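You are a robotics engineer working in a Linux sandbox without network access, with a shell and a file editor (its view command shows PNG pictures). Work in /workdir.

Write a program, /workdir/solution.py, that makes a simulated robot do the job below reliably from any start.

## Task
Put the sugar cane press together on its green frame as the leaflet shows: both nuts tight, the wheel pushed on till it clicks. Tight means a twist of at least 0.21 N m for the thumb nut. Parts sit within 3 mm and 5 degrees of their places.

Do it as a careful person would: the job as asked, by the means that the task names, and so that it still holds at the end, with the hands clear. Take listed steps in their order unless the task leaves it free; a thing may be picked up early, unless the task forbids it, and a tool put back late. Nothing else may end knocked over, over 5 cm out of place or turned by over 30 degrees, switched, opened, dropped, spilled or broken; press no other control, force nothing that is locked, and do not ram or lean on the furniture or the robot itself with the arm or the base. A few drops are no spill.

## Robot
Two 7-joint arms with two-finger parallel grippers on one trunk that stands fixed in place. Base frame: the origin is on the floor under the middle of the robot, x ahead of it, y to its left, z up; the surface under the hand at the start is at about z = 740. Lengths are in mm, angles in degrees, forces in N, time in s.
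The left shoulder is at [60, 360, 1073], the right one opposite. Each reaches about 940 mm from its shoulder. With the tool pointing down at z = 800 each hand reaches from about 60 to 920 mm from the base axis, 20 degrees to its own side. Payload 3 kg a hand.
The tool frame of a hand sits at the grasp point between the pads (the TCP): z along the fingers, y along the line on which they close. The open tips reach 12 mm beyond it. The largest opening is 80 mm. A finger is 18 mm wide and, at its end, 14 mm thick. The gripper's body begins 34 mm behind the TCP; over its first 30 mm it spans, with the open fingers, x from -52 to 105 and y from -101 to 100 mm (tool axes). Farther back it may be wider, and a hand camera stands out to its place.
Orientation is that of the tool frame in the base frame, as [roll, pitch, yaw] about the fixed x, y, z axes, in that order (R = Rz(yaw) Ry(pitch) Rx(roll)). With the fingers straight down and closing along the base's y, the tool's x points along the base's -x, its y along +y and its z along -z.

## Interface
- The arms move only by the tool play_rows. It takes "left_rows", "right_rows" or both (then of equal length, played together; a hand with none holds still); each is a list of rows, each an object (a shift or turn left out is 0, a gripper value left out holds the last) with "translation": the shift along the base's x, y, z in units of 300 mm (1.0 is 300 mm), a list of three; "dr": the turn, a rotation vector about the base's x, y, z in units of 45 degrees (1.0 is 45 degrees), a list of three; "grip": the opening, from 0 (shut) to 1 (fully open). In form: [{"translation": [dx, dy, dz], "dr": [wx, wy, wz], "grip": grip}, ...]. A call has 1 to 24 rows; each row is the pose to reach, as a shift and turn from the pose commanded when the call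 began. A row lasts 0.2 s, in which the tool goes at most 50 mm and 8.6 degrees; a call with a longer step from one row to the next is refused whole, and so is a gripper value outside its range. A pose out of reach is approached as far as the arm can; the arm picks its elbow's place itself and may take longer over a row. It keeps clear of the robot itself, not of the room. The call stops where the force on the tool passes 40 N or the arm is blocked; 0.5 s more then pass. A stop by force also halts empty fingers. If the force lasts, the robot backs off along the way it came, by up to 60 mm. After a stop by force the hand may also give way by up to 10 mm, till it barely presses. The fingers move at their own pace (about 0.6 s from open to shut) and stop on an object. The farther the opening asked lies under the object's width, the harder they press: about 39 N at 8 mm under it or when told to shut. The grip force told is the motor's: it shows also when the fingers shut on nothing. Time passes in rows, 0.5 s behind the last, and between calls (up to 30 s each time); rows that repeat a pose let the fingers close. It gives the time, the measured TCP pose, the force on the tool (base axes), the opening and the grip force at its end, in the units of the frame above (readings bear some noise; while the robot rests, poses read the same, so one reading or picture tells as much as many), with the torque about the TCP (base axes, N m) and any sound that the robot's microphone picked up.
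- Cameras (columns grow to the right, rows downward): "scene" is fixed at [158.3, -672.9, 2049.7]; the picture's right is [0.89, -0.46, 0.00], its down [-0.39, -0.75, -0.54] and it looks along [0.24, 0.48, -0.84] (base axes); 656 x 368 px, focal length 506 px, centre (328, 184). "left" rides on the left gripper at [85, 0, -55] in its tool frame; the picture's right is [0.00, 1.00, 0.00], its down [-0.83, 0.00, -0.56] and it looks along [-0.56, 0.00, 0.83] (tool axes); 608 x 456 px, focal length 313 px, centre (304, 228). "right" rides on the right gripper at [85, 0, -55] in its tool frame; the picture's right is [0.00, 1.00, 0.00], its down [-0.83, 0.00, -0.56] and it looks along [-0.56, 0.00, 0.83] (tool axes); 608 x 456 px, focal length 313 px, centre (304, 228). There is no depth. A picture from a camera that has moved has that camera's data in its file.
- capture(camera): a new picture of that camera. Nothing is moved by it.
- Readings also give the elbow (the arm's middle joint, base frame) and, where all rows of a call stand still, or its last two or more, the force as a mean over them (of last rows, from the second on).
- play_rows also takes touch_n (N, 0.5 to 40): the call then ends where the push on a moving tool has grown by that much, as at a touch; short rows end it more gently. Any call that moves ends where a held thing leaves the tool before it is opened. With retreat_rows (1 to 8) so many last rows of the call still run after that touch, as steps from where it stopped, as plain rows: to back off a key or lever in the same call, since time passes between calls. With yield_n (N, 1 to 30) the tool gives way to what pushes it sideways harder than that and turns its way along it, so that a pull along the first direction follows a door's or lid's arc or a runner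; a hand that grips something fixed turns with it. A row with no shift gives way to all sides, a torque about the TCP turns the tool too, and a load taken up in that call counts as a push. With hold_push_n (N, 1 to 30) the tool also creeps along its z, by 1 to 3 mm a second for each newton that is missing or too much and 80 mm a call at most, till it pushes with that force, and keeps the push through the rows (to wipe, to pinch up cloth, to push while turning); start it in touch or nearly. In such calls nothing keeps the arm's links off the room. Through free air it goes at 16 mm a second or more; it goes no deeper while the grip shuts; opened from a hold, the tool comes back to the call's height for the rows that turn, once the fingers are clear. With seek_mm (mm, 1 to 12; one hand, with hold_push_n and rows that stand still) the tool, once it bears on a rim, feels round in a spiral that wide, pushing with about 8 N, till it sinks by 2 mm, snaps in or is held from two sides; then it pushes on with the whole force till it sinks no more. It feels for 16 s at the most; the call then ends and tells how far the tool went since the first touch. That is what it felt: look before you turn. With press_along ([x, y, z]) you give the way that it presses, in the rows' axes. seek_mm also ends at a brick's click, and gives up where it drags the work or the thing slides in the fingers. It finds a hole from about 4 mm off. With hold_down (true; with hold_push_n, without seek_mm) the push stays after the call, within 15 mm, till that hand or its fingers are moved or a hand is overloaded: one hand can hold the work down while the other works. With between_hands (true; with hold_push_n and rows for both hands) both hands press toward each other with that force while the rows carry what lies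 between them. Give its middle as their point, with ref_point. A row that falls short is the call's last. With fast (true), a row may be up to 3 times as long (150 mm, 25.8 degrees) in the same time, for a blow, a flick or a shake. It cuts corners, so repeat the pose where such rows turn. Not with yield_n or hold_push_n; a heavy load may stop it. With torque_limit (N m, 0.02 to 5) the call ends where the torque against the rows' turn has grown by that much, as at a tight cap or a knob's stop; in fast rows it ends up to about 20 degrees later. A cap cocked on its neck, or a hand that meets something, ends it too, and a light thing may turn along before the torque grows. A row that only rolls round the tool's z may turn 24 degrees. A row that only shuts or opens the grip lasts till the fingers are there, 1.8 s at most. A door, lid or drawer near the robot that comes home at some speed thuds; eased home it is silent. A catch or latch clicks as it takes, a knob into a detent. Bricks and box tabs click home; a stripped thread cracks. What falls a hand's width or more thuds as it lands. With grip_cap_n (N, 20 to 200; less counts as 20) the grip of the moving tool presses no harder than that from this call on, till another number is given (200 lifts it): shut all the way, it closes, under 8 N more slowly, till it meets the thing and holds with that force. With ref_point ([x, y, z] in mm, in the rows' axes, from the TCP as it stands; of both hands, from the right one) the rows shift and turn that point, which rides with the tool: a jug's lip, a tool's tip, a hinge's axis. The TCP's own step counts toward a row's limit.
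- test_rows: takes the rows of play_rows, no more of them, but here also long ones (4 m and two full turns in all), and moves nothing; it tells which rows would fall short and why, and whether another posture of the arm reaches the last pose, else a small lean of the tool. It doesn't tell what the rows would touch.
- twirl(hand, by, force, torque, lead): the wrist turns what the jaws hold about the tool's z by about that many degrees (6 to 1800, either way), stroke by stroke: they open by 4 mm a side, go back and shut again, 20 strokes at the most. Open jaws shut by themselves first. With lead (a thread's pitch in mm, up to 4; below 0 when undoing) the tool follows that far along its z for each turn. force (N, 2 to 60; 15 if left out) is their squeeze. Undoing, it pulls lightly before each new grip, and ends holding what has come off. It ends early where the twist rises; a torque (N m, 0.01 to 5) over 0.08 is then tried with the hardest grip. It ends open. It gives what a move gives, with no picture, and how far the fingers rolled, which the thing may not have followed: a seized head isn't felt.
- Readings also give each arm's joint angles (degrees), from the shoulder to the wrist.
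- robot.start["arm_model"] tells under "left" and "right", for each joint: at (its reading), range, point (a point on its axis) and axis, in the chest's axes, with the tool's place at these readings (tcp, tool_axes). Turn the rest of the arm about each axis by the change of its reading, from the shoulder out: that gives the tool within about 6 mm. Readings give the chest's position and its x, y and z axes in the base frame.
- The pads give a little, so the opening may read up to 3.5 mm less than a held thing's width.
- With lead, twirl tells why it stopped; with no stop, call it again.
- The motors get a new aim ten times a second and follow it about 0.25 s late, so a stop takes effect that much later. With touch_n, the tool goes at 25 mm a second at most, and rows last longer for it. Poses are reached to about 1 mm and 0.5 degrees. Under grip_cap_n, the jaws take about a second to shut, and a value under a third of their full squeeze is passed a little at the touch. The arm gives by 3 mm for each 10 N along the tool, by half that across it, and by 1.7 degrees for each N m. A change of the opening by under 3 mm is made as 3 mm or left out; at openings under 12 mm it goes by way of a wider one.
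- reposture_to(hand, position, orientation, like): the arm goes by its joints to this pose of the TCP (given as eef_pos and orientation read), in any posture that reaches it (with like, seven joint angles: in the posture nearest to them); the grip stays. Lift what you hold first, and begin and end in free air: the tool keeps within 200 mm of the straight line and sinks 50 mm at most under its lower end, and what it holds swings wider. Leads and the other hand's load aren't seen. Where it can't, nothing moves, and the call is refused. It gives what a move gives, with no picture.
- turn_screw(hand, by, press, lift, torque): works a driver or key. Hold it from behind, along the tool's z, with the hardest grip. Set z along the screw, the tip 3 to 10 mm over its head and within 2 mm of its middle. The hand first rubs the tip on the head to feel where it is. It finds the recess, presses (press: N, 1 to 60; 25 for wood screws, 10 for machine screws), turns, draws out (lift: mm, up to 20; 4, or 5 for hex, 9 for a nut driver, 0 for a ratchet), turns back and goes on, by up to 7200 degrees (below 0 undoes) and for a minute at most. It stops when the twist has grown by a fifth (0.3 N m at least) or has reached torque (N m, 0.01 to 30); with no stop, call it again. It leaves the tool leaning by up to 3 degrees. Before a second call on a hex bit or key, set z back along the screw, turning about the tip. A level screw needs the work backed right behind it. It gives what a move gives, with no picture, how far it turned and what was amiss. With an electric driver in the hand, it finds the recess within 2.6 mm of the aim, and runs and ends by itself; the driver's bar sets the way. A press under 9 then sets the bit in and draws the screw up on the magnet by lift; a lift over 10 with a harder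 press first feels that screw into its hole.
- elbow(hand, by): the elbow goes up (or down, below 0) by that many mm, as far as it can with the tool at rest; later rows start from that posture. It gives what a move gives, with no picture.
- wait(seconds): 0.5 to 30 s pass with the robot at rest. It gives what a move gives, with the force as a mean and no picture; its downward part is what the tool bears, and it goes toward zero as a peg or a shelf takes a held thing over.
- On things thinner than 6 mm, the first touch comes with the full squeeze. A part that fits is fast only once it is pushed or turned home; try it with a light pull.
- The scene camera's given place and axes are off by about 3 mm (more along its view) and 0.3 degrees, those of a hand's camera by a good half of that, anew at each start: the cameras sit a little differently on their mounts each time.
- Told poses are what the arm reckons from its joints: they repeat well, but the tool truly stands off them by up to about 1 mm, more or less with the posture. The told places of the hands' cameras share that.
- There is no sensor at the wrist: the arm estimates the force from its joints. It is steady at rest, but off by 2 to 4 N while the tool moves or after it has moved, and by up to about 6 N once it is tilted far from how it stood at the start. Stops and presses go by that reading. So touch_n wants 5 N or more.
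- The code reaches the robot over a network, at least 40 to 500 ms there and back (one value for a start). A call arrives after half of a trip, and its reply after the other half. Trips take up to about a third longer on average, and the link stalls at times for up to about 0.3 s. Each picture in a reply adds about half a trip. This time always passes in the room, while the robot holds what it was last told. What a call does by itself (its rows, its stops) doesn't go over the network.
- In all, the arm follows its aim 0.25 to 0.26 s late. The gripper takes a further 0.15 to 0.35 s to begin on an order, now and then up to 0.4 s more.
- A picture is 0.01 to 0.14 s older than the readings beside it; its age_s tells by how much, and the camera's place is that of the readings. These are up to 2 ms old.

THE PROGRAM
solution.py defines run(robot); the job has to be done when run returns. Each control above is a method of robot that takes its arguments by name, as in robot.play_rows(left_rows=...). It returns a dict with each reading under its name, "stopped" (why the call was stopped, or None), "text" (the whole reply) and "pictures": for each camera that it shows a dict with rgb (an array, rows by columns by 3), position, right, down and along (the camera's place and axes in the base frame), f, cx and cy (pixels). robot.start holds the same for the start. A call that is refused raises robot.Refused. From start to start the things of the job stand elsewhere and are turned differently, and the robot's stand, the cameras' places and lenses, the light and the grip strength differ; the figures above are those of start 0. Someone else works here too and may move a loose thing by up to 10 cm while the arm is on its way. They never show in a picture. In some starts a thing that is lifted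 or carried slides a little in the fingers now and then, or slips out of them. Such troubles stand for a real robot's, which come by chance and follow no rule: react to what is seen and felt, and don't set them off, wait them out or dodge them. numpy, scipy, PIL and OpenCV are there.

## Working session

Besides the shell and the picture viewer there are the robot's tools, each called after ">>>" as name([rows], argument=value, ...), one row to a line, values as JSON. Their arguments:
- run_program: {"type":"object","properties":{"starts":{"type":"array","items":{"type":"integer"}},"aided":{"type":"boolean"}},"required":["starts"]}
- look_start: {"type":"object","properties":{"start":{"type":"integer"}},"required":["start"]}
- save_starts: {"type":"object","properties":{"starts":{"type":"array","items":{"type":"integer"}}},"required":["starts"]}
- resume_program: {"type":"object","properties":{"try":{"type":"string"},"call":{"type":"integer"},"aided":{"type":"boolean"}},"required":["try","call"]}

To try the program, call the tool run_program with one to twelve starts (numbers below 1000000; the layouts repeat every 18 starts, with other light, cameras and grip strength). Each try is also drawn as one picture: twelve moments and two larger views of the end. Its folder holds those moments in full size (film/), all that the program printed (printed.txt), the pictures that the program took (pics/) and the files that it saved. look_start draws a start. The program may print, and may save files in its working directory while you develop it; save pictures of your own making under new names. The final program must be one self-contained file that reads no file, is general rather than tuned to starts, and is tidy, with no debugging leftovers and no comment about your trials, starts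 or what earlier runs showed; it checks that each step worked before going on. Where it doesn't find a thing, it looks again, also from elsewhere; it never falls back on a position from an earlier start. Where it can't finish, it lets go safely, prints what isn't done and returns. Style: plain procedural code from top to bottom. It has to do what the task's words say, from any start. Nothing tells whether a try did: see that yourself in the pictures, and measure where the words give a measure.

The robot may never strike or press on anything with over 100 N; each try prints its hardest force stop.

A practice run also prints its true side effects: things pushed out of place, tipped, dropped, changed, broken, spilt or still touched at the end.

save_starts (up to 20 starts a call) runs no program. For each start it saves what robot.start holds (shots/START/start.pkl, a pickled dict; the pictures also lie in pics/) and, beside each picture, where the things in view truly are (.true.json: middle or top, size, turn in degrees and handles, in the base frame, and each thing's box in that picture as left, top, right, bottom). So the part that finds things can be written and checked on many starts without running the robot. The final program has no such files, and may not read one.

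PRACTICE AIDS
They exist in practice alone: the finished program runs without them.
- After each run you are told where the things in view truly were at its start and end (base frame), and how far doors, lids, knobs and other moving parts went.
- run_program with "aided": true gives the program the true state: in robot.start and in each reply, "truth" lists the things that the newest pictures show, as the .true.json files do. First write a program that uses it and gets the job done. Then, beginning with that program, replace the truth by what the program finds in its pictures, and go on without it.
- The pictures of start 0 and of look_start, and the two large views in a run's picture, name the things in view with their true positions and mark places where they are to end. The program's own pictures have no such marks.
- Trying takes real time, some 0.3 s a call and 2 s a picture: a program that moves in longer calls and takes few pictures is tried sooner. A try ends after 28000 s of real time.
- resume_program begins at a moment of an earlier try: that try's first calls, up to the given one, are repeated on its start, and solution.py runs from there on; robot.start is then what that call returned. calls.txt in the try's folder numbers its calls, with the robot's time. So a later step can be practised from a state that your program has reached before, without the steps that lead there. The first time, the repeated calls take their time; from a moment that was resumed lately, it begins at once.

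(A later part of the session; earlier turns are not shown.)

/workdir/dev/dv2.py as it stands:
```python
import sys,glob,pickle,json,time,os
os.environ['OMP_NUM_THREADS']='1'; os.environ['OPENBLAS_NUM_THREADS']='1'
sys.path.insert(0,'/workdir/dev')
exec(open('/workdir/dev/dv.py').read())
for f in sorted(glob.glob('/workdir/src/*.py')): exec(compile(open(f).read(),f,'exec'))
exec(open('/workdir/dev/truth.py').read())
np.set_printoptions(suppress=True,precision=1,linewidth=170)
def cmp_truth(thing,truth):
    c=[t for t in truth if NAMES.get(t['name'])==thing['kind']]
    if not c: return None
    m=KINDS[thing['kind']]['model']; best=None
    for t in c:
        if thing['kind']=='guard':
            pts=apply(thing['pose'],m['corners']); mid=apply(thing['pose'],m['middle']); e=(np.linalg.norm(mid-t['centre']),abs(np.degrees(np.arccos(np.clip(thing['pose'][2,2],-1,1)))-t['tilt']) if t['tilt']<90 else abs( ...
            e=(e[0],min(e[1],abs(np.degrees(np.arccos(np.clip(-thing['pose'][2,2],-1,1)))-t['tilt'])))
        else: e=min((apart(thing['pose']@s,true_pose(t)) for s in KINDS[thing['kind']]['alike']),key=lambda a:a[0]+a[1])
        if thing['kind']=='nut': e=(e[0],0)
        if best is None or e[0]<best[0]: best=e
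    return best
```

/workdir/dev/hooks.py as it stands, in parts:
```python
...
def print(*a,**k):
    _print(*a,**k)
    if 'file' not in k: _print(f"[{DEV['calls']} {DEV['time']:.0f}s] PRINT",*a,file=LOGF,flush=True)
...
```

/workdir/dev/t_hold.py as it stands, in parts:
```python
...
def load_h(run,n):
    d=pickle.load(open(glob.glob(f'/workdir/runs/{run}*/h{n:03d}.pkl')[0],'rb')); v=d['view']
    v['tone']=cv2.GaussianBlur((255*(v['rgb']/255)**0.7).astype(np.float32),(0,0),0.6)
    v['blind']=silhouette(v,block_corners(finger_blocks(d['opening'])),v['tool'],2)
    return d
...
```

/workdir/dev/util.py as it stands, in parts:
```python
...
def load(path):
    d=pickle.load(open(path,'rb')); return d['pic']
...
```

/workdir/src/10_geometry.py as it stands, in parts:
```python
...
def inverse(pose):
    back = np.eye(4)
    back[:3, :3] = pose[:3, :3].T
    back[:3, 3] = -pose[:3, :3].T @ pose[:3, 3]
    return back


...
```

```bash
cd /workdir && cat src/10_geometry.py src/25_kinds.py src/30_fit.py
```

```text
import functools
import itertools

import cv2
import numpy as np
from scipy.spatial import ConvexHull, cKDTree
from scipy.spatial.transform import Rotation


# ---------------------------------------------------------------- poses (4 x 4 matrices, mm and degrees)

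def shift(x=0.0, y=0.0, z=0.0):
    pose = np.eye(4)
    pose[:3, 3] = x, y, z
    return pose


def turn(x=0.0, y=0.0, z=0.0):
    """The turn by the rotation vector (x, y, z)."""
    pose = np.eye(4)
    pose[:3, :3] = cv2.Rodrigues(np.radians([x, y, z]).astype(float))[0]
    return pose


def inverse(pose):
    back = np.eye(4)
    back[:3, :3] = pose[:3, :3].T
    back[:3, 3] = -pose[:3, :3].T @ pose[:3, 3]
    return back


def apply(pose, points):
    return np.asarray(points, float) @ pose[:3, :3].T + pose[:3, 3]


def turn_vector(pose):
    return Rotation.from_matrix(pose[:3, :3]).as_rotvec(degrees=True)


def apart(a, b):
    """How far two poses are apart: (mm, degrees)."""
    return np.linalg.norm(a[:3, 3] - b[:3, 3]), np.linalg.norm(turn_vector(inverse(a) @ b))


def heading(pose):
    return np.degrees(np.arctan2(pose[1, 0], pose[0, 0]))


def unit(vectors):
    return vectors / (np.linalg.norm(vectors, axis=-1, keepdims=True) + 1e-12)


# ---------------------------------------------------------------- shapes: unions of convex solids

def box(xs, ys, zs):
    return np.array(list(itertools.product(xs, ys, zs)), float)


def lathe(profile, axis=2, at=(0, 0, 0), sides=24):
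    """Corner points of a convex turned solid; the profile lists (radius, place along the axis)."""
    angles = np.arange(sides) * 2 * np.pi / sides
    rings = [np.c_[r * np.cos(angles), r * np.sin(angles), np.full(sides, h)] for r, h in profile]
    return np.roll(np.vstack(rings), axis + 1, axis=1) + at


def rounded(half_x, half_y, radius, z):
    """Corner points of a level rectangle with rounded corners."""
    arc = lathe([(radius, z)], sides=16)
    return np.vstack([arc + (sx * (half_x - radius), sy * (half_y - radius), 0) for sx in (1, -1) for sy in (1, -1)])


def rings(profile, axis=2, at=(0, 0, 0), count=20):
    """Edge samples round the inner corners of a turned profile, which has the material on its left."""
    out, up, rows = lathe([(1, 0)], axis, sides=count), np.eye(3)[axis], []
    normals = [out * dh - up * dr for dr, dh in unit(np.diff(profile, axis=0))]
    for (r, h), before, after in zip(profile[1:], normals, normals[1:]):
        rows.append(np.hstack([out * r + up * h + at, np.cross(up, out), before, after]))
    return np.vstack(rows)


def hole(radius, height, facing=1, **place):
    """Edge samples of a hole's rim on a face."""
    return rings([(radius + 1, height), (radius, height), (radius, height - facing)][::facing], **place)


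def planes_of(points):
    planes = ConvexHull(points).equations
    return planes[np.unique(planes.round(4) + 0.0, axis=0, return_index=True)[1]]


def depth_in(solids, points):
    """For each point, how deep it lies in the solid that it is deepest in (below 0: outside all)."""
    return np.max([-(points @ s[:, :3].T + s[:, 3]).max(1) for s in solids], axis=0)


def hull_edges(points, spacing):
    """Samples of a convex solid's edges, as rows of point, tangent and the normals of the two faces."""
    hull = ConvexHull(points)
    normals, rows = hull.equations[:, :3], []
    for i, neighbours in enumerate(hull.neighbors):
        for k, j in enumerate(neighbours):
            if j > i and normals[i] @ normals[j] < 0.9999:
                a, b = points[np.delete(hull.simplices[i], k)]
                count = max(1, round(np.linalg.norm(b - a) / spacing))
                along = (np.arange(count)[:, None] + 0.5) / count
                rows.append(np.hstack([a + along * (b - a), np.tile(np.r_[unit(b - a), normals[i], normals[j]], (count, 1))]))
    return np.vstack(rows)


def hull_skin(points, spacing):
    """Points spread over a convex solid's faces."""
    patches = []
    for corners in points[ConvexHull(points).simplices]:
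        count = int(np.ptp(corners, axis=0).max() / spacing * 1.5) + 1
        u, v = np.triu_indices(count + 1)
        patches.append(np.c_[u, v - u, count - v] / count @ corners)
    skin = np.vstack(patches)
    return skin[np.unique((skin / spacing).round(), axis=0, return_index=True)[1]]


def shape(pieces, spacing, marks=(), bare=()):
    """A thing's model: convex solids, points on their skin, and samples of the edges that a camera can see.
    marks are further edges, bare are further solids whose own edges don't show."""
    solids = [planes_of(p) for p in [*pieces, *bare]]
    edges = np.vstack([np.empty((0, 12))] + [hull_edges(p, spacing) for p in pieces])
    point, first, second = edges[:, :3], edges[:, 6:9], edges[:, 9:]
    keep = depth_in(solids, point + 0.1 * unit(first + second)) < 0.05
    for face, other in ((first, second), (second, first)):
        onward = point + 0.4 * unit(other - face * (face * other).sum(1, keepdims=True))
        keep &= (depth_in(solids, onward - 0.02 * face) < 0) | (depth_in(solids, onward + 0.02 * face) > 0)
    edges = np.vstack([edges[keep], *marks])
    skin = np.vstack([hull_skin(p, 1.4 * spacing) for p in [*pieces, *bare]])
    skin = skin[depth_in(solids, skin) < 0.1]
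    corners = np.vstack([*pieces, *bare])
    corners = corners[ConvexHull(corners).vertices]
    middle = (corners.min(0) + corners.max(0)) / 2
    return dict(pieces=[*pieces, *bare], solids=solids, edges=edges, corners=corners, skin=np.vstack([skin, corners]),
                middle=middle, radius=np.linalg.norm(corners - middle, axis=1).max())


def thinned(rows, count):
    """At most so many of the rows, evenly picked."""
    return rows[np.unique(np.arange(count) * len(rows) // count)] if len(rows) else rows


def resting(model, tip=np.eye(4), height=0.0):
    """The pose of a thing that is tipped like this and lies on the table (or so far above it), over the origin."""
    x, y, _ = apply(tip, model["middle"])
    return shift(-x, -y, height - apply(tip, model["corners"])[:, 2].min()) @ tip


def kind(model, colour, alike=(), tips=(), lies=((np.eye(4), 0),), play=0.5, accent=None, faces_robot=False):
    """alike: the turns that leave it looking the same. lies: how it usually lies, as (tip, height over the table);
    tips: how it may lie after a fall. play: how many degrees and mm it may be off such a pose.
    accent: a second colour and the places that have it."""
    rests = [resting(model, *lie) for lie in lies]
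    sizes = [ConvexHull(piece).area for piece in model["pieces"]]
    places = np.vstack([thinned(hull_skin(0.6 * piece + 0.4 * piece.mean(0), 3), 1 + int(60 * size / sum(sizes)))
                        for piece, size in zip(model["pieces"], sizes)])
    if accent:
        places = places[np.linalg.norm(places - accent[1].mean(0), axis=1) > 22]
    return dict(model=model, colour=colour, paint=[(colour, places)] + [accent] * bool(accent), alike=[np.eye(4), *alike],
                rests=rests, falls=rests + [resting(model, tip) for tip in tips], play=play, faces_robot=faces_robot)


def headings(what, rest, step):
    """The headings, so many degrees apart, that tell a thing lying like this from itself."""
    return np.arange(0, 360 / sum(rest[2, :3] @ same[:3, :3] @ rest[2, :3] > 0.99 for same in what["alike"]), step)


def catalogue():
    half, gear = turn(z=180), lathe([(19, 105)], 1, sides=12)
    over = shift(z=24) @ turn(x=180) @ shift(z=-24)
    down, up = turn(y=-90), turn(y=90)
    guard_lies = [(down, 0), (up, 0), (np.eye(4), 0), (turn(y=20) @ down, 0), (turn(x=18) @ down, 0), (up, 25),
                  (turn(y=15) @ up, 0), (turn(x=15) @ up, 0), (np.eye(4), 10)]
    on_rest, rolled = [(np.eye(4), 10)], [turn(y=a) for a in range(15, 360, 15)]
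    return {
        "frame": kind(frame_shape(), "green", faces_robot=True),
        "leaflet": kind(leaflet_shape(), "pale", faces_robot=True),
        "rest": kind(rest_shape(), "wood", alike=[half]),
        "stand": kind(stand_shape(), "wood", alike=[half]),
        "pan": kind(pan_shape(), "pale", [half], [turn(x=180)]),
        "strainer": kind(strainer_shape(), "pale", [half], [turn(y=160)]),
        "plain roller": kind(roller_shape(81), "pale", rolled, [np.eye(4)], on_rest, accent=("brass", gear)),
        "drive roller": kind(roller_shape(85, [[(4, -106), (6, -103), (6, -85)]]), "pale", rolled, [np.eye(4)], on_rest,
                             accent=("dark", gear)),
        "bronze bearing": kind(bearing_shape(48, 7, 41), "brass", [half, over, half @ over], [turn(y=90), turn(x=90)]),
        "nylon bearing": kind(bearing_shape(29, 9, 29), "pale", [half], [turn(y=90), turn(x=90), turn(x=180)]),
        "guard": kind(guard_shape(), "red", alike=[turn(x=180)], lies=guard_lies, tips=[turn(x=90)], play=12),
        "top plate": kind(plate_shape(), "green", [half], [turn(x=180), turn(y=147)]),
        "nut": kind(nut_shape(), "brass", [turn(z=a) for a in range(30, 360, 30)], [turn(x=180), turn(x=90)]),
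        "wheel": kind(wheel_shape(), "red", tips=[turn(y=158)], accent=("wood", lathe([(5, 45), (5, 60)], at=(70, 0, 0), sides=6))),
    }


KINDS = catalogue()


# ---------------------------------------------------------------- fitting shapes to pictures

def project(view, points):
    local = apply(inverse(view["pose"]), points)
    return local[..., :2] / np.maximum(local[..., 2:], 1.0) * view["f"] + view["centre"]


def sample(image, pixels, border=cv2.BORDER_REPLICATE):
    """The image's values at these pixels, which are given as rows x columns x 2."""
    return cv2.remap(image, pixels.astype(np.float32), None, cv2.INTER_LINEAR, borderMode=border)


def silhouette(view, pieces, pose, margin):
    """The pixels that these convex pieces cover, with a margin."""
    mask = np.zeros(view["tone"].shape[:2], np.uint8)
    for piece in pieces:
        cv2.fillConvexPoly(mask, cv2.convexHull(project(view, apply(pose, piece)).round().astype(np.int32)), 1)
    return cv2.dilate(mask, np.ones((2 * margin + 1,) * 2, np.uint8))


def hidden(model, eye, points):
    """Which points the model hides from the eye (all in the model's axes)."""
    covered = np.zeros(len(points), bool)
    near = np.linalg.norm(np.cross(unit(points - eye), model["middle"] - eye), axis=1) < model["radius"]
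    if near.any():
        planes, firsts = np.vstack(model["solids"]), np.cumsum([0] + [len(s) for s in model["solids"][:-1]])
        at_point = planes[:, :3] @ points[near].T + planes[:, 3:] + 0.3
        change = (planes[:, :3] @ eye + planes[:, 3] + 0.3)[:, None] - at_point + 1e-9
        enter = np.maximum.reduceat(np.where(change < 0, -at_point / change, 0), firsts)
        leave = np.minimum.reduceat(np.where(change > 0, -at_point / change, 1), firsts)
        covered[near] = (enter.clip(0) < leave.clip(None, 1)).any(0)
    return covered


def visible_edges(model, pose, view, others=()):
    """Points and tangents of the model's edges that the view shows; others lists (model, pose) that may hide them."""
    edges, eye = model["edges"], apply(inverse(pose), view["pose"][:3, 3])
    ray = unit(eye - edges[:, :3])
    first, second = (ray * edges[:, 6:9]).sum(1), (ray * edges[:, 9:]).sum(1)
    sharp = (edges[:, 6:9] * edges[:, 9:]).sum(1) < 0.8
    shown = np.where(sharp, np.maximum(first, second) > 0.05, first * second < 0)
    edges = edges[shown & (np.abs((ray * edges[:, 3:6]).sum(1)) < 0.97)]
    pixels = project(view, apply(pose, edges[:, :3])).round().astype(int)
    height, width = view["blind"].shape
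    inside = ((pixels > 3) & (pixels < (width - 4, height - 4))).all(1)
    edges = edges[inside][view["blind"][pixels[inside, 1], pixels[inside, 0]] == 0]
    for other, other_pose in [(model, pose), *others, *view.get("held", ())]:
        to_other = inverse(other_pose)
        edges = edges[~hidden(other, apply(to_other, view["pose"][:3, 3]), apply(to_other @ pose, edges[:, :3]))]
    return edges[:, :3], edges[:, 3:6]


def match_edges(view, pose, points, tangents, reach):
    """Looks across each edge point for the picture's nearest clear edge: normals, offsets, strengths."""
    pixels = project(view, apply(pose, points))
    along = unit(project(view, apply(pose, points + 0.5 * tangents)) - pixels)
    normals = np.c_[-along[:, 1], along[:, 0]]
    steps = np.arange(-reach - 1.5, reach + 1.51, 0.5)
    line = pixels[:, None] + steps[None, :, None] * normals[:, None]
    colours = sum(sample(view["tone"], line + side * along[:, None]) for side in (-1.3, 0, 1.3)) / 3
    slope = np.linalg.norm(colours[:, 4:] - colours[:, :-4], axis=2)
    steps, left, middle, right = steps[3:-3], slope[:, :-2], slope[:, 1:-1], slope[:, 2:]
    merit = np.where((middle >= left) & (middle > right), middle / (middle + 25), 0) * np.exp(-(steps / reach) ** 2)
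    row, best = np.arange(len(points)), merit.argmax(1)
    left, middle, right = left[row, best], middle[row, best], right[row, best]
    offsets = steps[best] + (0.25 * (right - left) / np.maximum(2 * middle - left - right, 1e-3)).clip(-0.5, 0.5)
    return normals, offsets, np.where(merit[row, best] > 0, middle ** 2 / (middle ** 2 + 12 ** 2), 0)


def pixel_rates(view, pivot, points, normals):
    """How points (in the pivot's axes) move along their normals in the picture, per mm and degree about the pivot."""
    to_camera = inverse(view["pose"]) @ pivot
    local = apply(to_camera, points)
    rate = np.c_[normals, -(normals * local[:, :2]).sum(1) / local[:, 2]] * view["f"] / local[:, 2:] @ to_camera[:3, :3]
    return np.hstack([rate, np.radians(np.cross(points, rate))])


def fit(model, pose, views, freedom, reaches=(6, 4, 3, 2, 1.5), others=(), pivot=None, moved=np.eye(4), expected=0):
    """Lays the model's edges on those of the pictures. freedom tells how far the pose may be off, along and about
    the pivot's axes (if none is given: the base's, at the model's middle); moved is a first guess of that.
    Gives the pose and the share of edge points that found an edge, out of at least as many as were expected to show."""
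    pivot = shift(*apply(pose, model["middle"])) if pivot is None else pivot
    local, stiffness, share = inverse(pivot) @ pose, 1 / np.maximum(freedom, 1e-4) ** 2, 0.0
    pose = pivot @ moved @ local
    for reach in reaches:
        rates, offsets, strengths = [], [], []
        for view in views:
            points, tangents = visible_edges(model, pose, view, others)
            if len(points):
                normals, offset, strength = match_edges(view, pose, points, tangents, reach)
                rates.append(pixel_rates(view, pivot @ moved, apply(local, points), normals))
                offsets.append(offset)
                strengths.append(strength)
        if sum(map(len, offsets)) < 12:
            return pose, 0.0
        rates, offsets, strengths = np.vstack(rates), np.hstack(offsets), np.hstack(strengths)
        gone, step = np.r_[moved[:3, 3], turn_vector(moved)], np.zeros(6)
        for width in (1.0, 0.6, 0.4, 0.3, 0.3):
            weights = strengths / (1 + ((offsets - rates @ step) / (width * reach)) ** 2) ** 2 / 2
            step = np.linalg.solve(rates.T * weights @ rates + np.diag(stiffness), rates.T * weights @ offsets - stiffness * gone)
        moved = moved @ shift(*step[:3]) @ turn(*step[3:])
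        pose = pivot @ moved @ local
        share = np.sum(strengths * np.exp(-(offsets - rates @ step) ** 2)) / max(len(offsets), expected)
    return pose, share
```

```bash
cd /workdir && cat /tmp/t7.py; echo ------; cat dev/t_hold.py; echo -----; cat dev/t_see.py; echo ----; cat dev/hooks.py; ls runs | tail -30
```

```text
exec(open('/workdir/dev/t_hold.py').read())
from PIL import Image
ims=[]
import re
for run,n in (('026_start84',129),('026_start84',142),('026_start84',187),('026_start84',198),('026_start87',138),('026_start71',185),('026_start83',196)):
    fs=sorted(glob.glob(f'/workdir/runs/{run}/h*.pkl')); n=max(int(f[-7:-4]) for f in fs if int(f[-7:-4])<=n)
    d=load_h(run,n); v=d['view']; m=KINDS[d['kind']]['model']; tool=v['tool']; P=d['pose']
    L=inverse(tool)@P; print(run,n,d['kind'],'hold',L[:3,3],'up in tool',L[:3,2].round(3))
    res=[]
    for x,z,a in box((-3,-1.5,0,1.5,3),(-3,-1.5,0,1.5,3),(-6,-3,0,3,6)):
        p,s=fit(m,P,[v],np.array([5,.3,5,1,10,3]),(3,2,1.5),(),tool,shift(x,0,z)@turn(y=a)); D=inverse(tool)@p@inverse(P)@tool
        res.append((s,np.r_[D[:3,3],turn_vector(D)],p))
    res.sort(key=lambda r:-r[0]); out=[]
    for r in res:
        if all(np.abs(r[1]-o[1]).max()>.7 for o in out): out.append(r)
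    for r in out[:3]: print('    ',round(r[0],3),r[1])
    if len(ims)<2: ims.append(ov(v,[(m,out[0][2])],3)[100:800,650:1150]); ims.append(ov(v,[],3)[100:800,650:1150])
Image.fromarray(np.hstack(ims)).resize((1400,980)).save('/tmp/a.png')
------
import sys,pickle,glob
sys.path.insert(0,'/workdir/dev')
from dv2 import *
def load_h(run,n):
    d=pickle.load(open(glob.glob(f'/workdir/runs/{run}*/h{n:03d}.pkl')[0],'rb')); v=d['view']
    v['tone']=cv2.GaussianBlur((255*(v['rgb']/255)**0.7).astype(np.float32),(0,0),0.6)
    v['blind']=silhouette(v,block_corners(finger_blocks(d['opening'])),v['tool'],2)
    return d
def ov(view,items,sc=2,crop=None):
    im=cv2.resize((255*(view['rgb']/255.)**.7).astype(np.uint8),None,fx=sc,fy=sc,interpolation=cv2.INTER_CUBIC)
    for (m,T),col in zip(items,[(255,0,255),(0,255,255),(255,255,0)]):
        for u,v in (project(view,apply(T,visible_edges(m,T,view)[0]))+.5)*sc-.5: cv2.circle(im,(int(round(u)),int(round(v))),1,col,-1)
    return im[::-1,::-1].copy()
-----
exec(open('/workdir/dev/t_hold.py').read())
import re
import dv2; dv2.LOGFIT=lambda *a: R.append(a[4])
for f in sorted(sum([glob.glob(g) for g in sys.argv[1:]],[])):
    run=f.split('/')[-2]; n=int(f[-7:-4]); d=load_h(run,n); v=d['view']
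    things=d['things']; th=min([t for t in things if t['kind']==d['kind']],key=lambda t:np.linalg.norm(t['pose'][:3,3]-(v['tool']@d['hold'])[:3,3]))
    cell=dict(things=things); arm=dict(load=th,hold=d['hold']); R=[]
    see_load(cell,arm,v)
    new=v['tool']@arm['hold']; a=apart(new,d['pose']); b=apart(new,v['tool']@d['hold']); c=apart(d['pose'],v['tool']@d['hold'])
    cnt=len(visible_edges(KINDS[d['kind']]['model'],new,v,neighbours(cell,th))[0])
    if a[0]>.5 or a[1]>1 or b[0]>3 or b[1]>4 or R[0]<.33: print(run,n,d['kind'],'old move',np.round(c,1),'new move',np.round(b,1),'share %.2f'%R[0],cnt,flush=True)
----


# ---- dev hooks
import pickle, time, traceback, os, re
np.set_printoptions(suppress=True,precision=1,linewidth=200)
DEV=dict(truth={},n=0,calls=0,t0=time.process_time(),time=0)
NAMES={'juice pan':'pan','strainer':'strainer','plain roller':'plain roller','drive roller':'drive roller','bronze bearing':'bronze bearing','nylon bearing':'nylon bearing','finger guard':'guard','top plate':'top plate','thumb nut':'nut','hand wheel':'wheel','roller rest':'rest','guard stand':'stand','leaflet':'leaflet'}
LOGF=open('log.txt','w')
def LOG(*a): print(f"[{DEV['calls']} {DEV['time']:.0f}s]",*[round(float(x),2) if isinstance(x,(float,np.floating)) else x for x in a],file=LOGF,flush=True)
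def LOGCALL(cell,arm,control,arguments,r):
    DEV['time']=r['time_s']; h=arm['hand']
    snd=[l for l in r['text'].split('\n') if 'sound' in l.lower() or 'heard' in l.lower()]
    extra={k:v for k,v in arguments.items() if not k.endswith('_rows') and k not in('position','orientation','like','hand')}
    if r['stopped'] or snd or control not in('play_rows','reposture_to') or 'hold_push_n' in extra:
        LOG(' !',control,h,extra,r['stopped'],snd,'F',r[h+'_force'],'w',r[h+'_gripper_width'], r.get('fingers rolled',''),r[h+'_eef_pos'] if control=='twirl' or 'hold_push_n' in extra else '')
    elif VERBOSE: LOG('  ',control,h,extra,r[h+'_eef_pos'],'F',r[h+'_force'],'w',r[h+'_gripper_width'],np.round(r[h+'_joint angles']))
def LOGLOOK(cell,arm,view): view['id']=DEV['calls']
def truth_of(thing,pose):
    mid=apply(pose,KINDS[thing['kind']]['model']['middle'])
    c=[t for t in DEV.get('now',[]) if NAMES.get(t['name'])==thing['kind']]
    if not c: return ''
    t=min(c,key=lambda t:np.linalg.norm(mid-t['centre'])); return f"true{np.array(t['centre'])-mid} tilt{t['tilt']}"
def draw(view,items,name):
    im=cv2.resize((255*(view['rgb']/255.)**.7).astype(np.uint8),None,fx=1.5,fy=1.5,interpolation=cv2.INTER_CUBIC)
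    for (m,T,others),col in zip(items,[(255,0,255),(0,255,255)]):
        for u,v in (project(view,apply(T,visible_edges(m,T,view,others)[0]))+.5)*1.5-.5: cv2.circle(im,(int(round(u)),int(round(v))),1,col,-1)
    cv2.imwrite(name,im[::-1,::-1,::-1],[cv2.IMWRITE_JPEG_QUALITY,85])
def LOGFIT(cell,tag,thing,pose,share,view,arm=None):
    if tag=='found': return LOG(tag,thing['kind'],pose[:3,3],share)
    if arm: d=inverse(view['tool'])@pose@inverse(arm['hold']); d=np.r_[d[:3,3],turn_vector(d)]
    else: d=np.r_[pose[:3,3]-thing['pose'][:3,3],turn_vector(pose@inverse(thing['pose']))]
    LOG(' ',tag,thing['kind'],d,share,truth_of(thing,pose))
    view.setdefault('items',[]).insert(0,(KINDS[thing['kind']]['model'],pose,[] if arm else neighbours(cell,thing)))
    draw(view,view['items'],f"v{view['id']:03d}.jpg")
    if arm: pickle.dump(dict(view={k:view[k] for k in('tool','pose','f','centre','rgb')},opening=arm['opening'],kind=thing['kind'],hold=arm['hold'],pose=pose,things=[dict(t) for t in cell['things']]),open(f"h{view['id']:03d}.pkl",'wb')) if SAVE else None
def LOGFRAME(cell,pose,share,view,spot):
    d=pose@inverse(cell['frame']['pose']); LOG('   frame',apply(d,spot)-spot,turn_vector(d).round(2),share)
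    view.setdefault('items',[]).append((KINDS['frame']['model'],pose,neighbours(cell,cell['frame']))); draw(view,view['items'],f"v{view['id']:03d}.jpg")
def desc(s): return f"{s['arm']['hand'][0]}#{s['grip']['number']} c{s['cost']:.1f} o{s['opening']-s['grip']['width']:.0f} b{s['back']} t{np.degrees(np.arccos(-s['tool'][2,2].clip(-1,1))):.0f}"
def LOGPLAN(cell,p): LOG('PLAN',p['pick']['thing']['kind'],desc(p['pick']),'HAND' if 'meeting' in p else 'ASIDE' if 'aside' in p else '>',desc(p['put']),f"cpu{time.process_time()-DEV['t0']:.0f}")
def CHECKPOINT(cell,loc):
    pickle.dump(dict(cell={k:v for k,v in cell.items() if k!='robot'},loc={k:v for k,v in loc.items() if k!='cell'}),open(f"c{DEV['calls']:03d}.pkl",'wb'))
def EXTRA(cell,arm): pass
def LOGOFFER(spot,offers): pass
def LOGLOST(cell,arm,thing):
    p=(arm['now']@arm['hold'])[:3,3]; LOG('LOST',thing['kind'],'from pick',p-thing['came_from'][:3,3],'in frame',apply(inverse(cell['frame']['pose']),p))
def LOGRUMMAGE(cell,name,views):
    DEV['t1']=time.process_time()
    pickle.dump(dict(name=name,views=[{k:v[k] for k in('tool','pose','f','centre','rgb','blind','id')} for v in views],known=[{k:t[k] for k in('kind','pose','seated','fallen')} for t in cell['things']],table=cell['table'],lost_at=cell['lost']['pose'][:3,3],truth=DEV.get('all',[]),
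      arms={h:{k:v for k,v in a.items() if k!='load'} for h,a in cell['arms'].items()}),open(f"r{DEV['calls']:03d}.pkl",'wb'))
def LOGFOUND(cell,name,views):
    t=cell['things'][-1]; dt=f"{time.process_time()-DEV['t1']:.0f}s"
    if missing(cell,[name]) and t['kind']!=name: return LOG('RUMMAGE',name,'NONE',dt)
    L=inverse(cell['frame']['pose'])@t['pose']; DEV['now']=DEV.get('all',[])
    LOG('RUMMAGE',name,L[:3,3],'up',L[2,:3],t['merit'],truth_of(t,t['pose']),dt)
    for v in views[:4]: draw(v,[(KINDS[name]['model'],t['pose'],neighbours(cell,t))],f"v{v['id']:03d}.jpg")
class Stop(BaseException): pass
def STOP(cell): raise Stop()
class Spy:
    def __init__(s,robot): s.r=robot; s.start=robot.start; s.Refused=robot.Refused
    def __getattr__(s,name):
        def call(**kw):
            try: r=getattr(s.r,name)(**kw)
            except s.Refused as e:
                LOG(' ! refused',name,str(e)[:60],{k:np.round(v).tolist() if k!='hand' else v for k,v in kw.items() if 'rows' not in k},'at',{h:np.round(DEV['r'][h+'_joint angles']).tolist() for h in HANDS}); raise
            if name!='capture': DEV['r']=r
            DEV['calls']+=1
            if name=='capture' and 'truth' in r:
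                DEV['now']=r['truth']; names={t['name'] for t in r['truth']}; DEV['all']=r['truth']+[t for t in DEV.get('all',[]) if t['name'] not in names]
            return r
        return call
_print=print
def print(*a,**k):
    _print(*a,**k)
    if 'file' not in k: _print(f"[{DEV['calls']} {DEV['time']:.0f}s] PRINT",*a,file=LOGF,flush=True)
VERBOSE=False; SAVE=True
_run=run
def run(robot):
    try: _run(Spy(robot))
    except Stop: pass
    except Exception: traceback.print_exc(file=__import__('sys').stdout)
    LOG('END cpu',time.process_time()-DEV['t0'])

def LOGTRACE(e):
    if not isinstance(e,Setback): LOG('PRINT BUG',traceback.format_exc())
020_start38
020_start39
020_start41
021_start41
021_start49
021_start50
021_start51
022_start41
022_start49
022_start50
022_start51
023_start51
023_start56
023_start57
023_start63
023_start70
023_start71
024_start56
024_start57
024_start63
024_start70
024_start71
024_start72
025_start71
026_start71
026_start80
026_start82
026_start83
026_start84
026_start87
```

```bash
cd /workdir && timeout 300 python /tmp/t7.py; grep -nE "bronze|short|Setback" runs/026_start84/log.txt | head -90
```

```text
026_start84 129 bronze bearing hold [ 5.2 -0.2 44.5] up in tool [-0.  0. -1.]
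     0.697 [ 0.2 -0.  -0.2 -0.1 -0.1 -0.1]
     0.679 [ 0.4  0.   0.4 -0.  -1.2 -0.2]
     0.675 [ 0.6  0.   1.7 -0.  -1.3 -0.2]
026_start84 142 bronze bearing hold [ 1.1 -0.1 47.2] up in tool [ 0.1  0.  -1. ]
     0.7 [-0.7  0.   0.3  0.   1.4 -0.1]
     0.681 [-1.1 -0.  -1.2 -0.   3.3  0. ]
     0.677 [-2.  -0.  -0.7 -0.1  4.5 -0.3]
026_start84 187 bronze bearing hold [ 5.  0. 45.] up in tool [-0. -0. -1.]
     0.728 [ 1.7  0.  -0.6  0.3 -3.8  0.1]
     0.714 [ 1.3  0.  -0.6  0.3 -2.3  0.1]
     0.695 [ 0.6  0.  -0.4  0.2 -0.3 -0. ]
026_start84 198 bronze bearing hold [ 5.  0. 45.] up in tool [-0. -0. -1.]
     0.697 [ 1.7  0.  -0.6  0.4 -3.7  0.2]
     0.688 [ 1.1 -0.  -2.6  0.2 -0.7  0.3]
     0.685 [ 1.2  0.  -0.5  0.3 -2.6  0.1]
026_start87 138 bronze bearing hold [ 3.2 -0.5 44.2] up in tool [ 0.1  0.  -1. ]
     0.713 [ 0.1  0.1 -0.1  0.1  1.   0. ]
     0.705 [-0.1  0.1 -2.1  0.1  2.7  0.1]
     0.703 [ 0.5  0.1 -0.3  0.2 -0.5  0.1]
026_start71 185 bronze bearing hold [ 3.6 -0.5 44. ] up in tool [ 0.1  0.  -1. ]
     0.663 [ 0.   0.  -0.   0.1 -0.3  0. ]
     0.648 [-1.4 -0.  -1.  -0.1  3.3 -0. ]
     0.642 [-0.3  0.  -0.2  0.   0.8 -0. ]
026_start83 196 bronze bearing hold [ 3.  -0.1 44.7] up in tool [ 0.1  0.  -1. ]
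     0.666 [ 0.5  0.  -0.3 -0.   0.2 -0.1]
     0.647 [-0.6 -0.  -0.  -0.1  3.6 -0.2]
     0.64 [-1.8  0.  -1.2 -0.2  4.7 -0.5]
13:[12 20s] found bronze bearing [791.7  38.6 739. ] 0.69
14:[12 20s] found bronze bearing [770.3 -60.3 738.9] 0.69
39:[57 128s] short -0.7 [ 0.   0.  -0.7]
55:[83 175s] short -0.7 [ 0.   0.  -0.7]
72:[114 227s] short -0.7 [ 0.   0.  -0.7]
76:[117 230s] PLAN bronze bearing l#52 c2.6 o14 b110 t0 > l#52 c2.8 o14 b110 t0 cpu99
78:[123 239s]   again bronze bearing [-0.6  0.9  0.4 -0.2 -0.  -0.7] 0.67 true[-1.9 -0.5  0.5] tilt0
79:[123 239s]   again bronze bearing [-0.2 -0.2  0.6 -0.  -0.1 -0. ] 0.67 true[-1.7 -0.3 -0.1] tilt0
80:[125 244s]   again bronze bearing [-0.2  0.7  1.  -0.1  0.1 -0.1] 0.68 true[-1.5 -1.  -1.2] tilt0
81:[125 244s]   again bronze bearing [-0.  -0.2 -0.2  0.1 -0.1  0.2] 0.56 true[-1.4 -0.7 -1. ] tilt0
82:[129 250s]   hold bronze bearing [ 0.1 -0.1 -0.5  0.1  0.1 -0.1] 0.67 true[-1.  -0.7 -1.4] tilt0
83:[137 263s]   hold bronze bearing [ 2.7  0.1  2.5  0.  -8.8  0.3] 0.68 true[-0.3  0.1 -0.3] tilt4
85:[139 266s]   hold bronze bearing [-0. -0.  0.  0. -0. -0.] 0.67 true[-0.4  0.3  0.1] tilt4
87:[142 271s]   hold bronze bearing [ 0. -0.  0.  0. -0. -0.] 0.66 true[-0.4 -0.2  0.2] tilt4
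90:[144 277s] short 54.48 [-0.9 -0.7 54.5]
92:[145 279s] short 52.88 [-0.2  0.3 52.9]
93:[147 282s] PRINT Setback: the bronze bearing did not go in.
94:[149 283s]   hold bronze bearing [-0. -0.  0. -0. -0.  0.] 0.63 true[-0.4 -0.6 -0.5] tilt4
96:[151 286s]   hold bronze bearing [-0. -0.  0. -0. -0.  0.] 0.62 true[-0.6  0.  -0. ] tilt4
98:[154 290s]   hold bronze bearing [ 0. -0.  0. -0.  0. -0.] 0.63 true[-0.7  0.   0. ] tilt4
101:[156 296s] short 49.95 [-0.6 -0.3 50. ]
103:[157 298s] short 47.85 [-0.5 -0.2 47.9]
104:[159 301s] PRINT Setback: the bronze bearing did not go in.
105:[160 301s]   hold bronze bearing [-0. -0.  0.  0.  0. -0.] 0.63 true[-0.2  0.1 -0.3] tilt4
107:[162 304s]   hold bronze bearing [-0. -0.  0.  0. -0. -0.] 0.64 true[ 0.2 -0.4 -0.6] tilt3
109:[165 309s]   hold bronze bearing [ 0. -0.  0. -0. -0.  0.] 0.63 true[-0.3 -0.6 -0.6] tilt4
112:[167 315s] short 48.58 [-0.8 -0.3 48.6]
114:[168 317s] short 46.28 [-0.5 -0.3 46.3]
115:[170 320s] PRINT Setback: the bronze bearing did not go in.
116:[173 325s]   hold bronze bearing [-0.5  0.   0.2 -0.   0.  -0. ] 0.7 true[-1.1  0.  -0. ] tilt4
118:[178 334s]   again bronze bearing [ 0.   0.8 -0.1 -0.  -0.  -0.3] 0.69 true[-0.7 -0.2  0.2] tilt0
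119:[178 334s] PLAN bronze bearing l#17 c1.7 o14 b110 t0 > l#17 c2.8 o14 b110 t0 cpu122
120:[181 339s]   again bronze bearing [ 0.1 -0.2 -0.2  0.  -0.1  0.3] 0.69 true[-0.8  0.   0.4] tilt0
121:[181 339s]   again bronze bearing [ 0.1  0.  -0.1  0.  -0.1  0. ] 0.69 true[-0.9  0.   0.5] tilt0
122:[183 344s]   again bronze bearing [-0.3  0.   0.1 -0.1 -0.   0.1] 0.65 true[-0.6 -0.   0.5] tilt0
123:[183 344s]   again bronze bearing [ 0.2 -0.  -0.1  0.  -0.  -0. ] 0.67 true[-0.8 -0.   0.6] tilt0
124:[187 349s]   hold bronze bearing [ 0. -0.  0.  0.  0.  0.] 0.64 true[-1.1 -0.4  0.9] tilt0
125:[194 360s]   hold bronze bearing [-0.  0.  0.  0.  0. -0.] 0.6 true[-0.9 -0.3  0.6] tilt0
127:[196 363s]   hold bronze bearing [-0. -0.  0. -0.  0. -0.] 0.61 true[-1.4  0.1  0.6] tilt0
129:[198 366s]   hold bronze bearing [ 0. -0.  0.  0.  0.  0.] 0.6 true[-0.9  0.   0.8] tilt0
131:[201 371s]   hold bronze bearing [ 0. -0.  0. -0. -0. -0.] 0.6 true[-1.1 -0.3  0.3] tilt0
133:[203 379s] short -0.7 [ 0.   0.  -0.7]
136:[206 382s]   seat bronze bearing [-0.4 -0.6  0.2 -0.1  0.1  0.2] 0.7 true[-1.1  0.5  1.4] tilt0
137:[206 382s] PLAN bronze bearing r#17 c4.2 o14 b110 t0 > r#17 c2.8 o14 b110 t0 cpu130
140:[212 396s]   again bronze bearing [-0.5 -0.3 -0.4 -0.1  0.  -1. ] 0.68 true[-1.7  1.6  1.5] tilt0
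141:[212 396s]   again bronze bearing [-0.1 -0.1 -0.4 -0.   0.  -0.1] 0.69 true[-1.6  1.7  1.9] tilt0
142:[214 401s]   again bronze bearing [-0.6 -0.2  0.8 -0.   0.  -0.3] 0.61 true[-1.   1.8  1. ] tilt0
143:[214 401s]   again bronze bearing [ 0.  -0.   0.1 -0.   0.1  0.1] 0.65 true[-1.1  1.9  0.9] tilt0
144:[218 406s]   hold bronze bearing [-0.2 -0.2 -0.1  0.  -0.1 -0.1] 0.67 true[-1.   1.3  0.3] tilt0
146:[225 416s]   hold bronze bearing [ 0. -0.  0. -0. -0. -0.] 0.67 true[-1.1  1.   0.1] tilt1
148:[227 419s]   hold bronze bearing [-0. -0.  0.  0.  0. -0.] 0.68 true[-1.2  1.   0.6] tilt1
150:[230 424s]   hold bronze bearing [-0. -0.  0. -0.  0. -0.] 0.66 true[-1.5  1.4  1. ] tilt1
152:[232 427s]   hold bronze bearing [ 0. -0.  0.  0.  0. -0.] 0.65 true[-0.6  0.9  0.5] tilt1
154:[234 435s] short -0.7 [ 0.   0.  -0.7]
157:[237 438s]   seat bronze bearing [-0.7  0.6  0.1  0.1 -0.1 -0.1] 0.63 true[-0.5 -0.6  1.8] tilt0
171:[265 492s] short -0.7 [ 0.   0.  -0.7]
190:[298 551s] short -0.7 [ 0.   0.  -0.7]
207:[326 601s] short -0.7 [ 0.   0.  -0.7]
229:[386 705s] short -0.7 [ 0.   0.  -0.7]
247:[417 757s] short -0.7 [ 0.   0.  -0.7]
265:[446 804s] short -0.7 [ 0.   0.  -0.7]
284:[477 1007s] short -0.7 [ 0.   0.  -0.7]
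299:[504 1207s] PRINT Setback: the wheel is out of the fingers.
317:[535 1296s] short -0.7 [0.  0.7 0. ]
```

View /tmp/a.png

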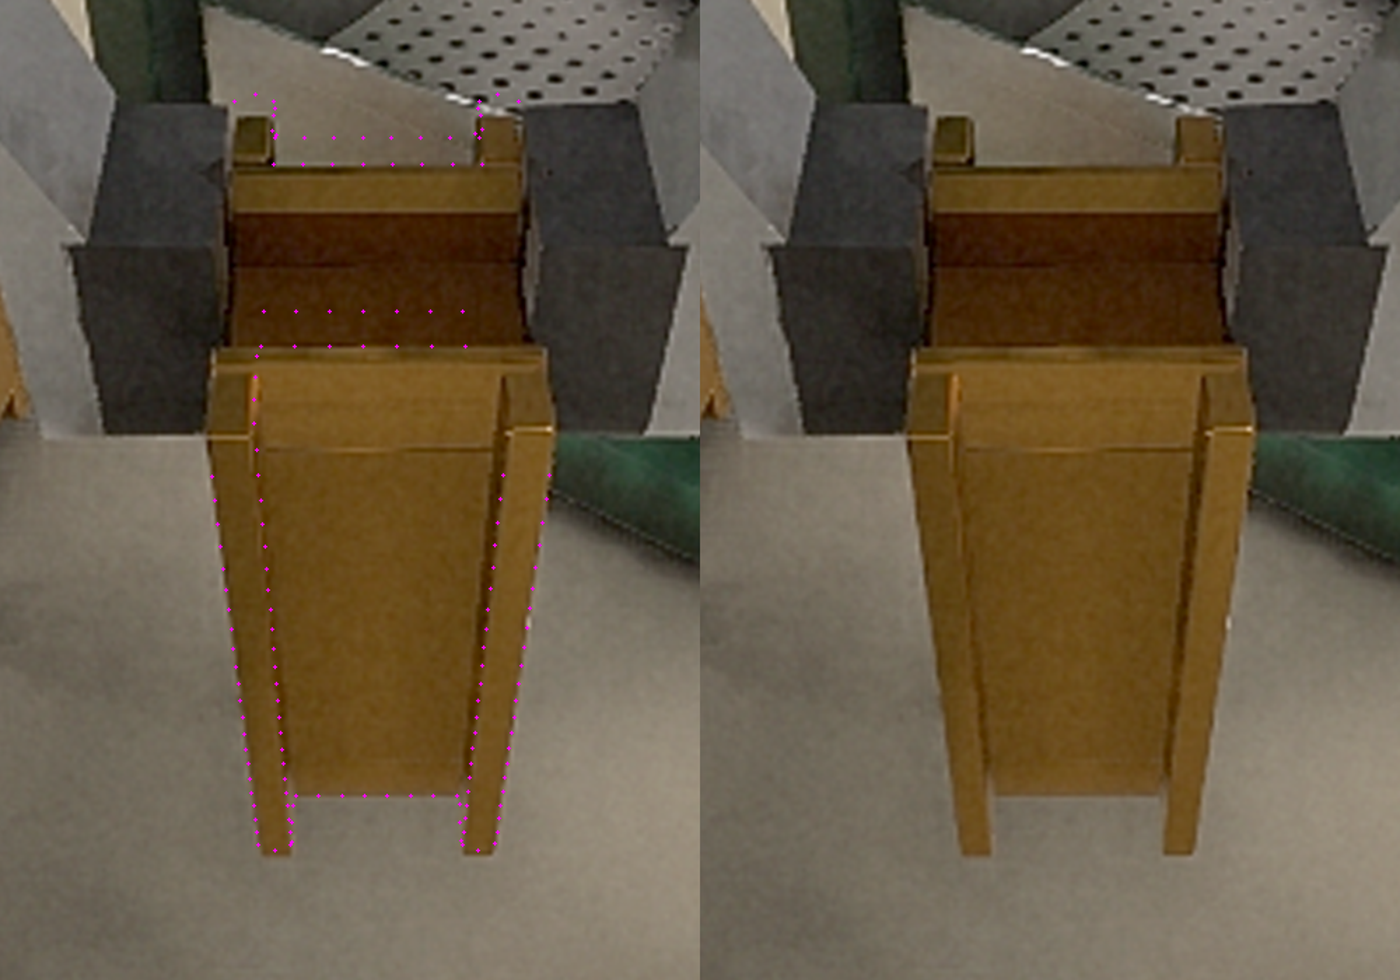

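```bash
cd /workdir && cat > /tmp/t10.py <<'EOF'
exec(open('/workdir/dev/t_hold.py').read())
from PIL import Image
np.set_printoptions(precision=2,suppress=True,linewidth=200)
ims=[]
for run,n in (('026_start84',129),('026_start84',187),('026_start84',218),('026_start80',0),('026_start82',0),('026_start87',0)):
    if n==0:
        for f in sorted(glob.glob(f'/workdir/runs/{run}/h*.pkl')):
            if pickle.load(open(f,'rb'))['kind']=='bronze bearing': n=int(f[-7:-4]); break
    d=load_h(run,n); v=d['view']; tool=v['tool']; L=inverse(tool)@d['pose']
    C=inverse(tool)@v['pose']
    print(run,n,L[:3,3],L[:3,2],'cam',C[:3,3],v['f'],v['centre'])
    im=cv2.resize((255*(v['rgb']/255.)**.6).astype(np.uint8),None,fx=5,fy=5,interpolation=cv2.INTER_CUBIC)
    ims.append(im[::-1,::-1][300:1300,1340:1700])
Image.fromarray(np.hstack(ims)).resize((1728,800)).save('/tmp/a.png')
EOF
python /tmp/t10.py; cat /tmp/t9.py
```

```text
026_start84 129 [ 5.22 -0.24 44.46] [-0.  0. -1.] cam [ 86.87   0.63 -54.4 ] 313.2 [303.5 227.5]
026_start84 187 [ 5.  0. 45.] [-0. -0. -1.] cam [ 86.87   0.63 -54.4 ] 313.2 [303.5 227.5]
026_start84 218 [ 4.71 -0.18 44.9 ] [ 0.  0. -1.] cam [ 87.78   0.17 -56.06] 313.2 [303.5 227.5]
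026_start80 108 [ 4.73 -0.22 43.94] [-0.  0. -1.] cam [ 85.86  -2.32 -53.57] 313.2 [303.5 227.5]
026_start82 143 [ 4.37 -0.06 44.57] [ 0.01  0.   -1.  ] cam [ 85.72  -2.   -54.09] 313.2 [303.5 227.5]
026_start87 122 [ 3.18 -0.51 44.19] [ 0.07  0.01 -1.  ] cam [ 84.54   0.29 -55.44] 313.2 [303.5 227.5]
exec(open('/workdir/dev/t_hold.py').read())
from scipy.signal import find_peaks
def rows(run,n):
    d=load_h(run,n); v=d['view']; P=d['pose']; L=inverse(v['tool'])@P
    if L[0,0]<0: P=P@turn(z=180); L=inverse(v['tool'])@P
    if L[2,2]>0: P=P@shift(z=24)@turn(x=180)@shift(z=-24); L=inverse(v['tool'])@P
    eye=apply(inverse(P),v['pose'][:3,3]); print(run,n,d['kind'],'hold',L[:3,3],L[:3,2].round(3),'eye',eye)
    for name,ys in (('mid',(-4,-2,0,2,4)),('flange',(-9.3,-8.8,8.8,9.3))):
        ang=np.radians(np.arange(15,65,.04))
        prof=0
        for y in ys:
            dirs=np.c_[-np.cos(ang),0*ang,-np.sin(ang)]
            top=48 if 'bronze' in d['kind'] else 29
            t=np.maximum((eye[2]-top)/np.sin(ang),(eye[0]-18)/np.cos(ang)); pts=eye*(1,0,1)+dirs*t[:,None]+(0,y,0)
            prof=prof+sample(v['tone'],project(v,apply(P,pts))[None])[0]/len(ys)
        g=np.linalg.norm(prof[6:]-prof[:-6],axis=1); pk,_=find_peaks(g,height=7,distance=5,prominence=3)
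        for k in pk:
            a=ang[k+3]; print('  ',name,f'{np.degrees(a):.2f} s{g[k]:.0f}',{x:round(float(eye[2]-(eye[0]-x)*np.tan(a)),1) for x in (-18,-12,-10.5,-8.5,8.5,10.5,12,18) if -3<eye[2]-(eye[0]-x)*np.tan(a)<top+4})
rows('026_start84',129); rows('026_start84',187)
```

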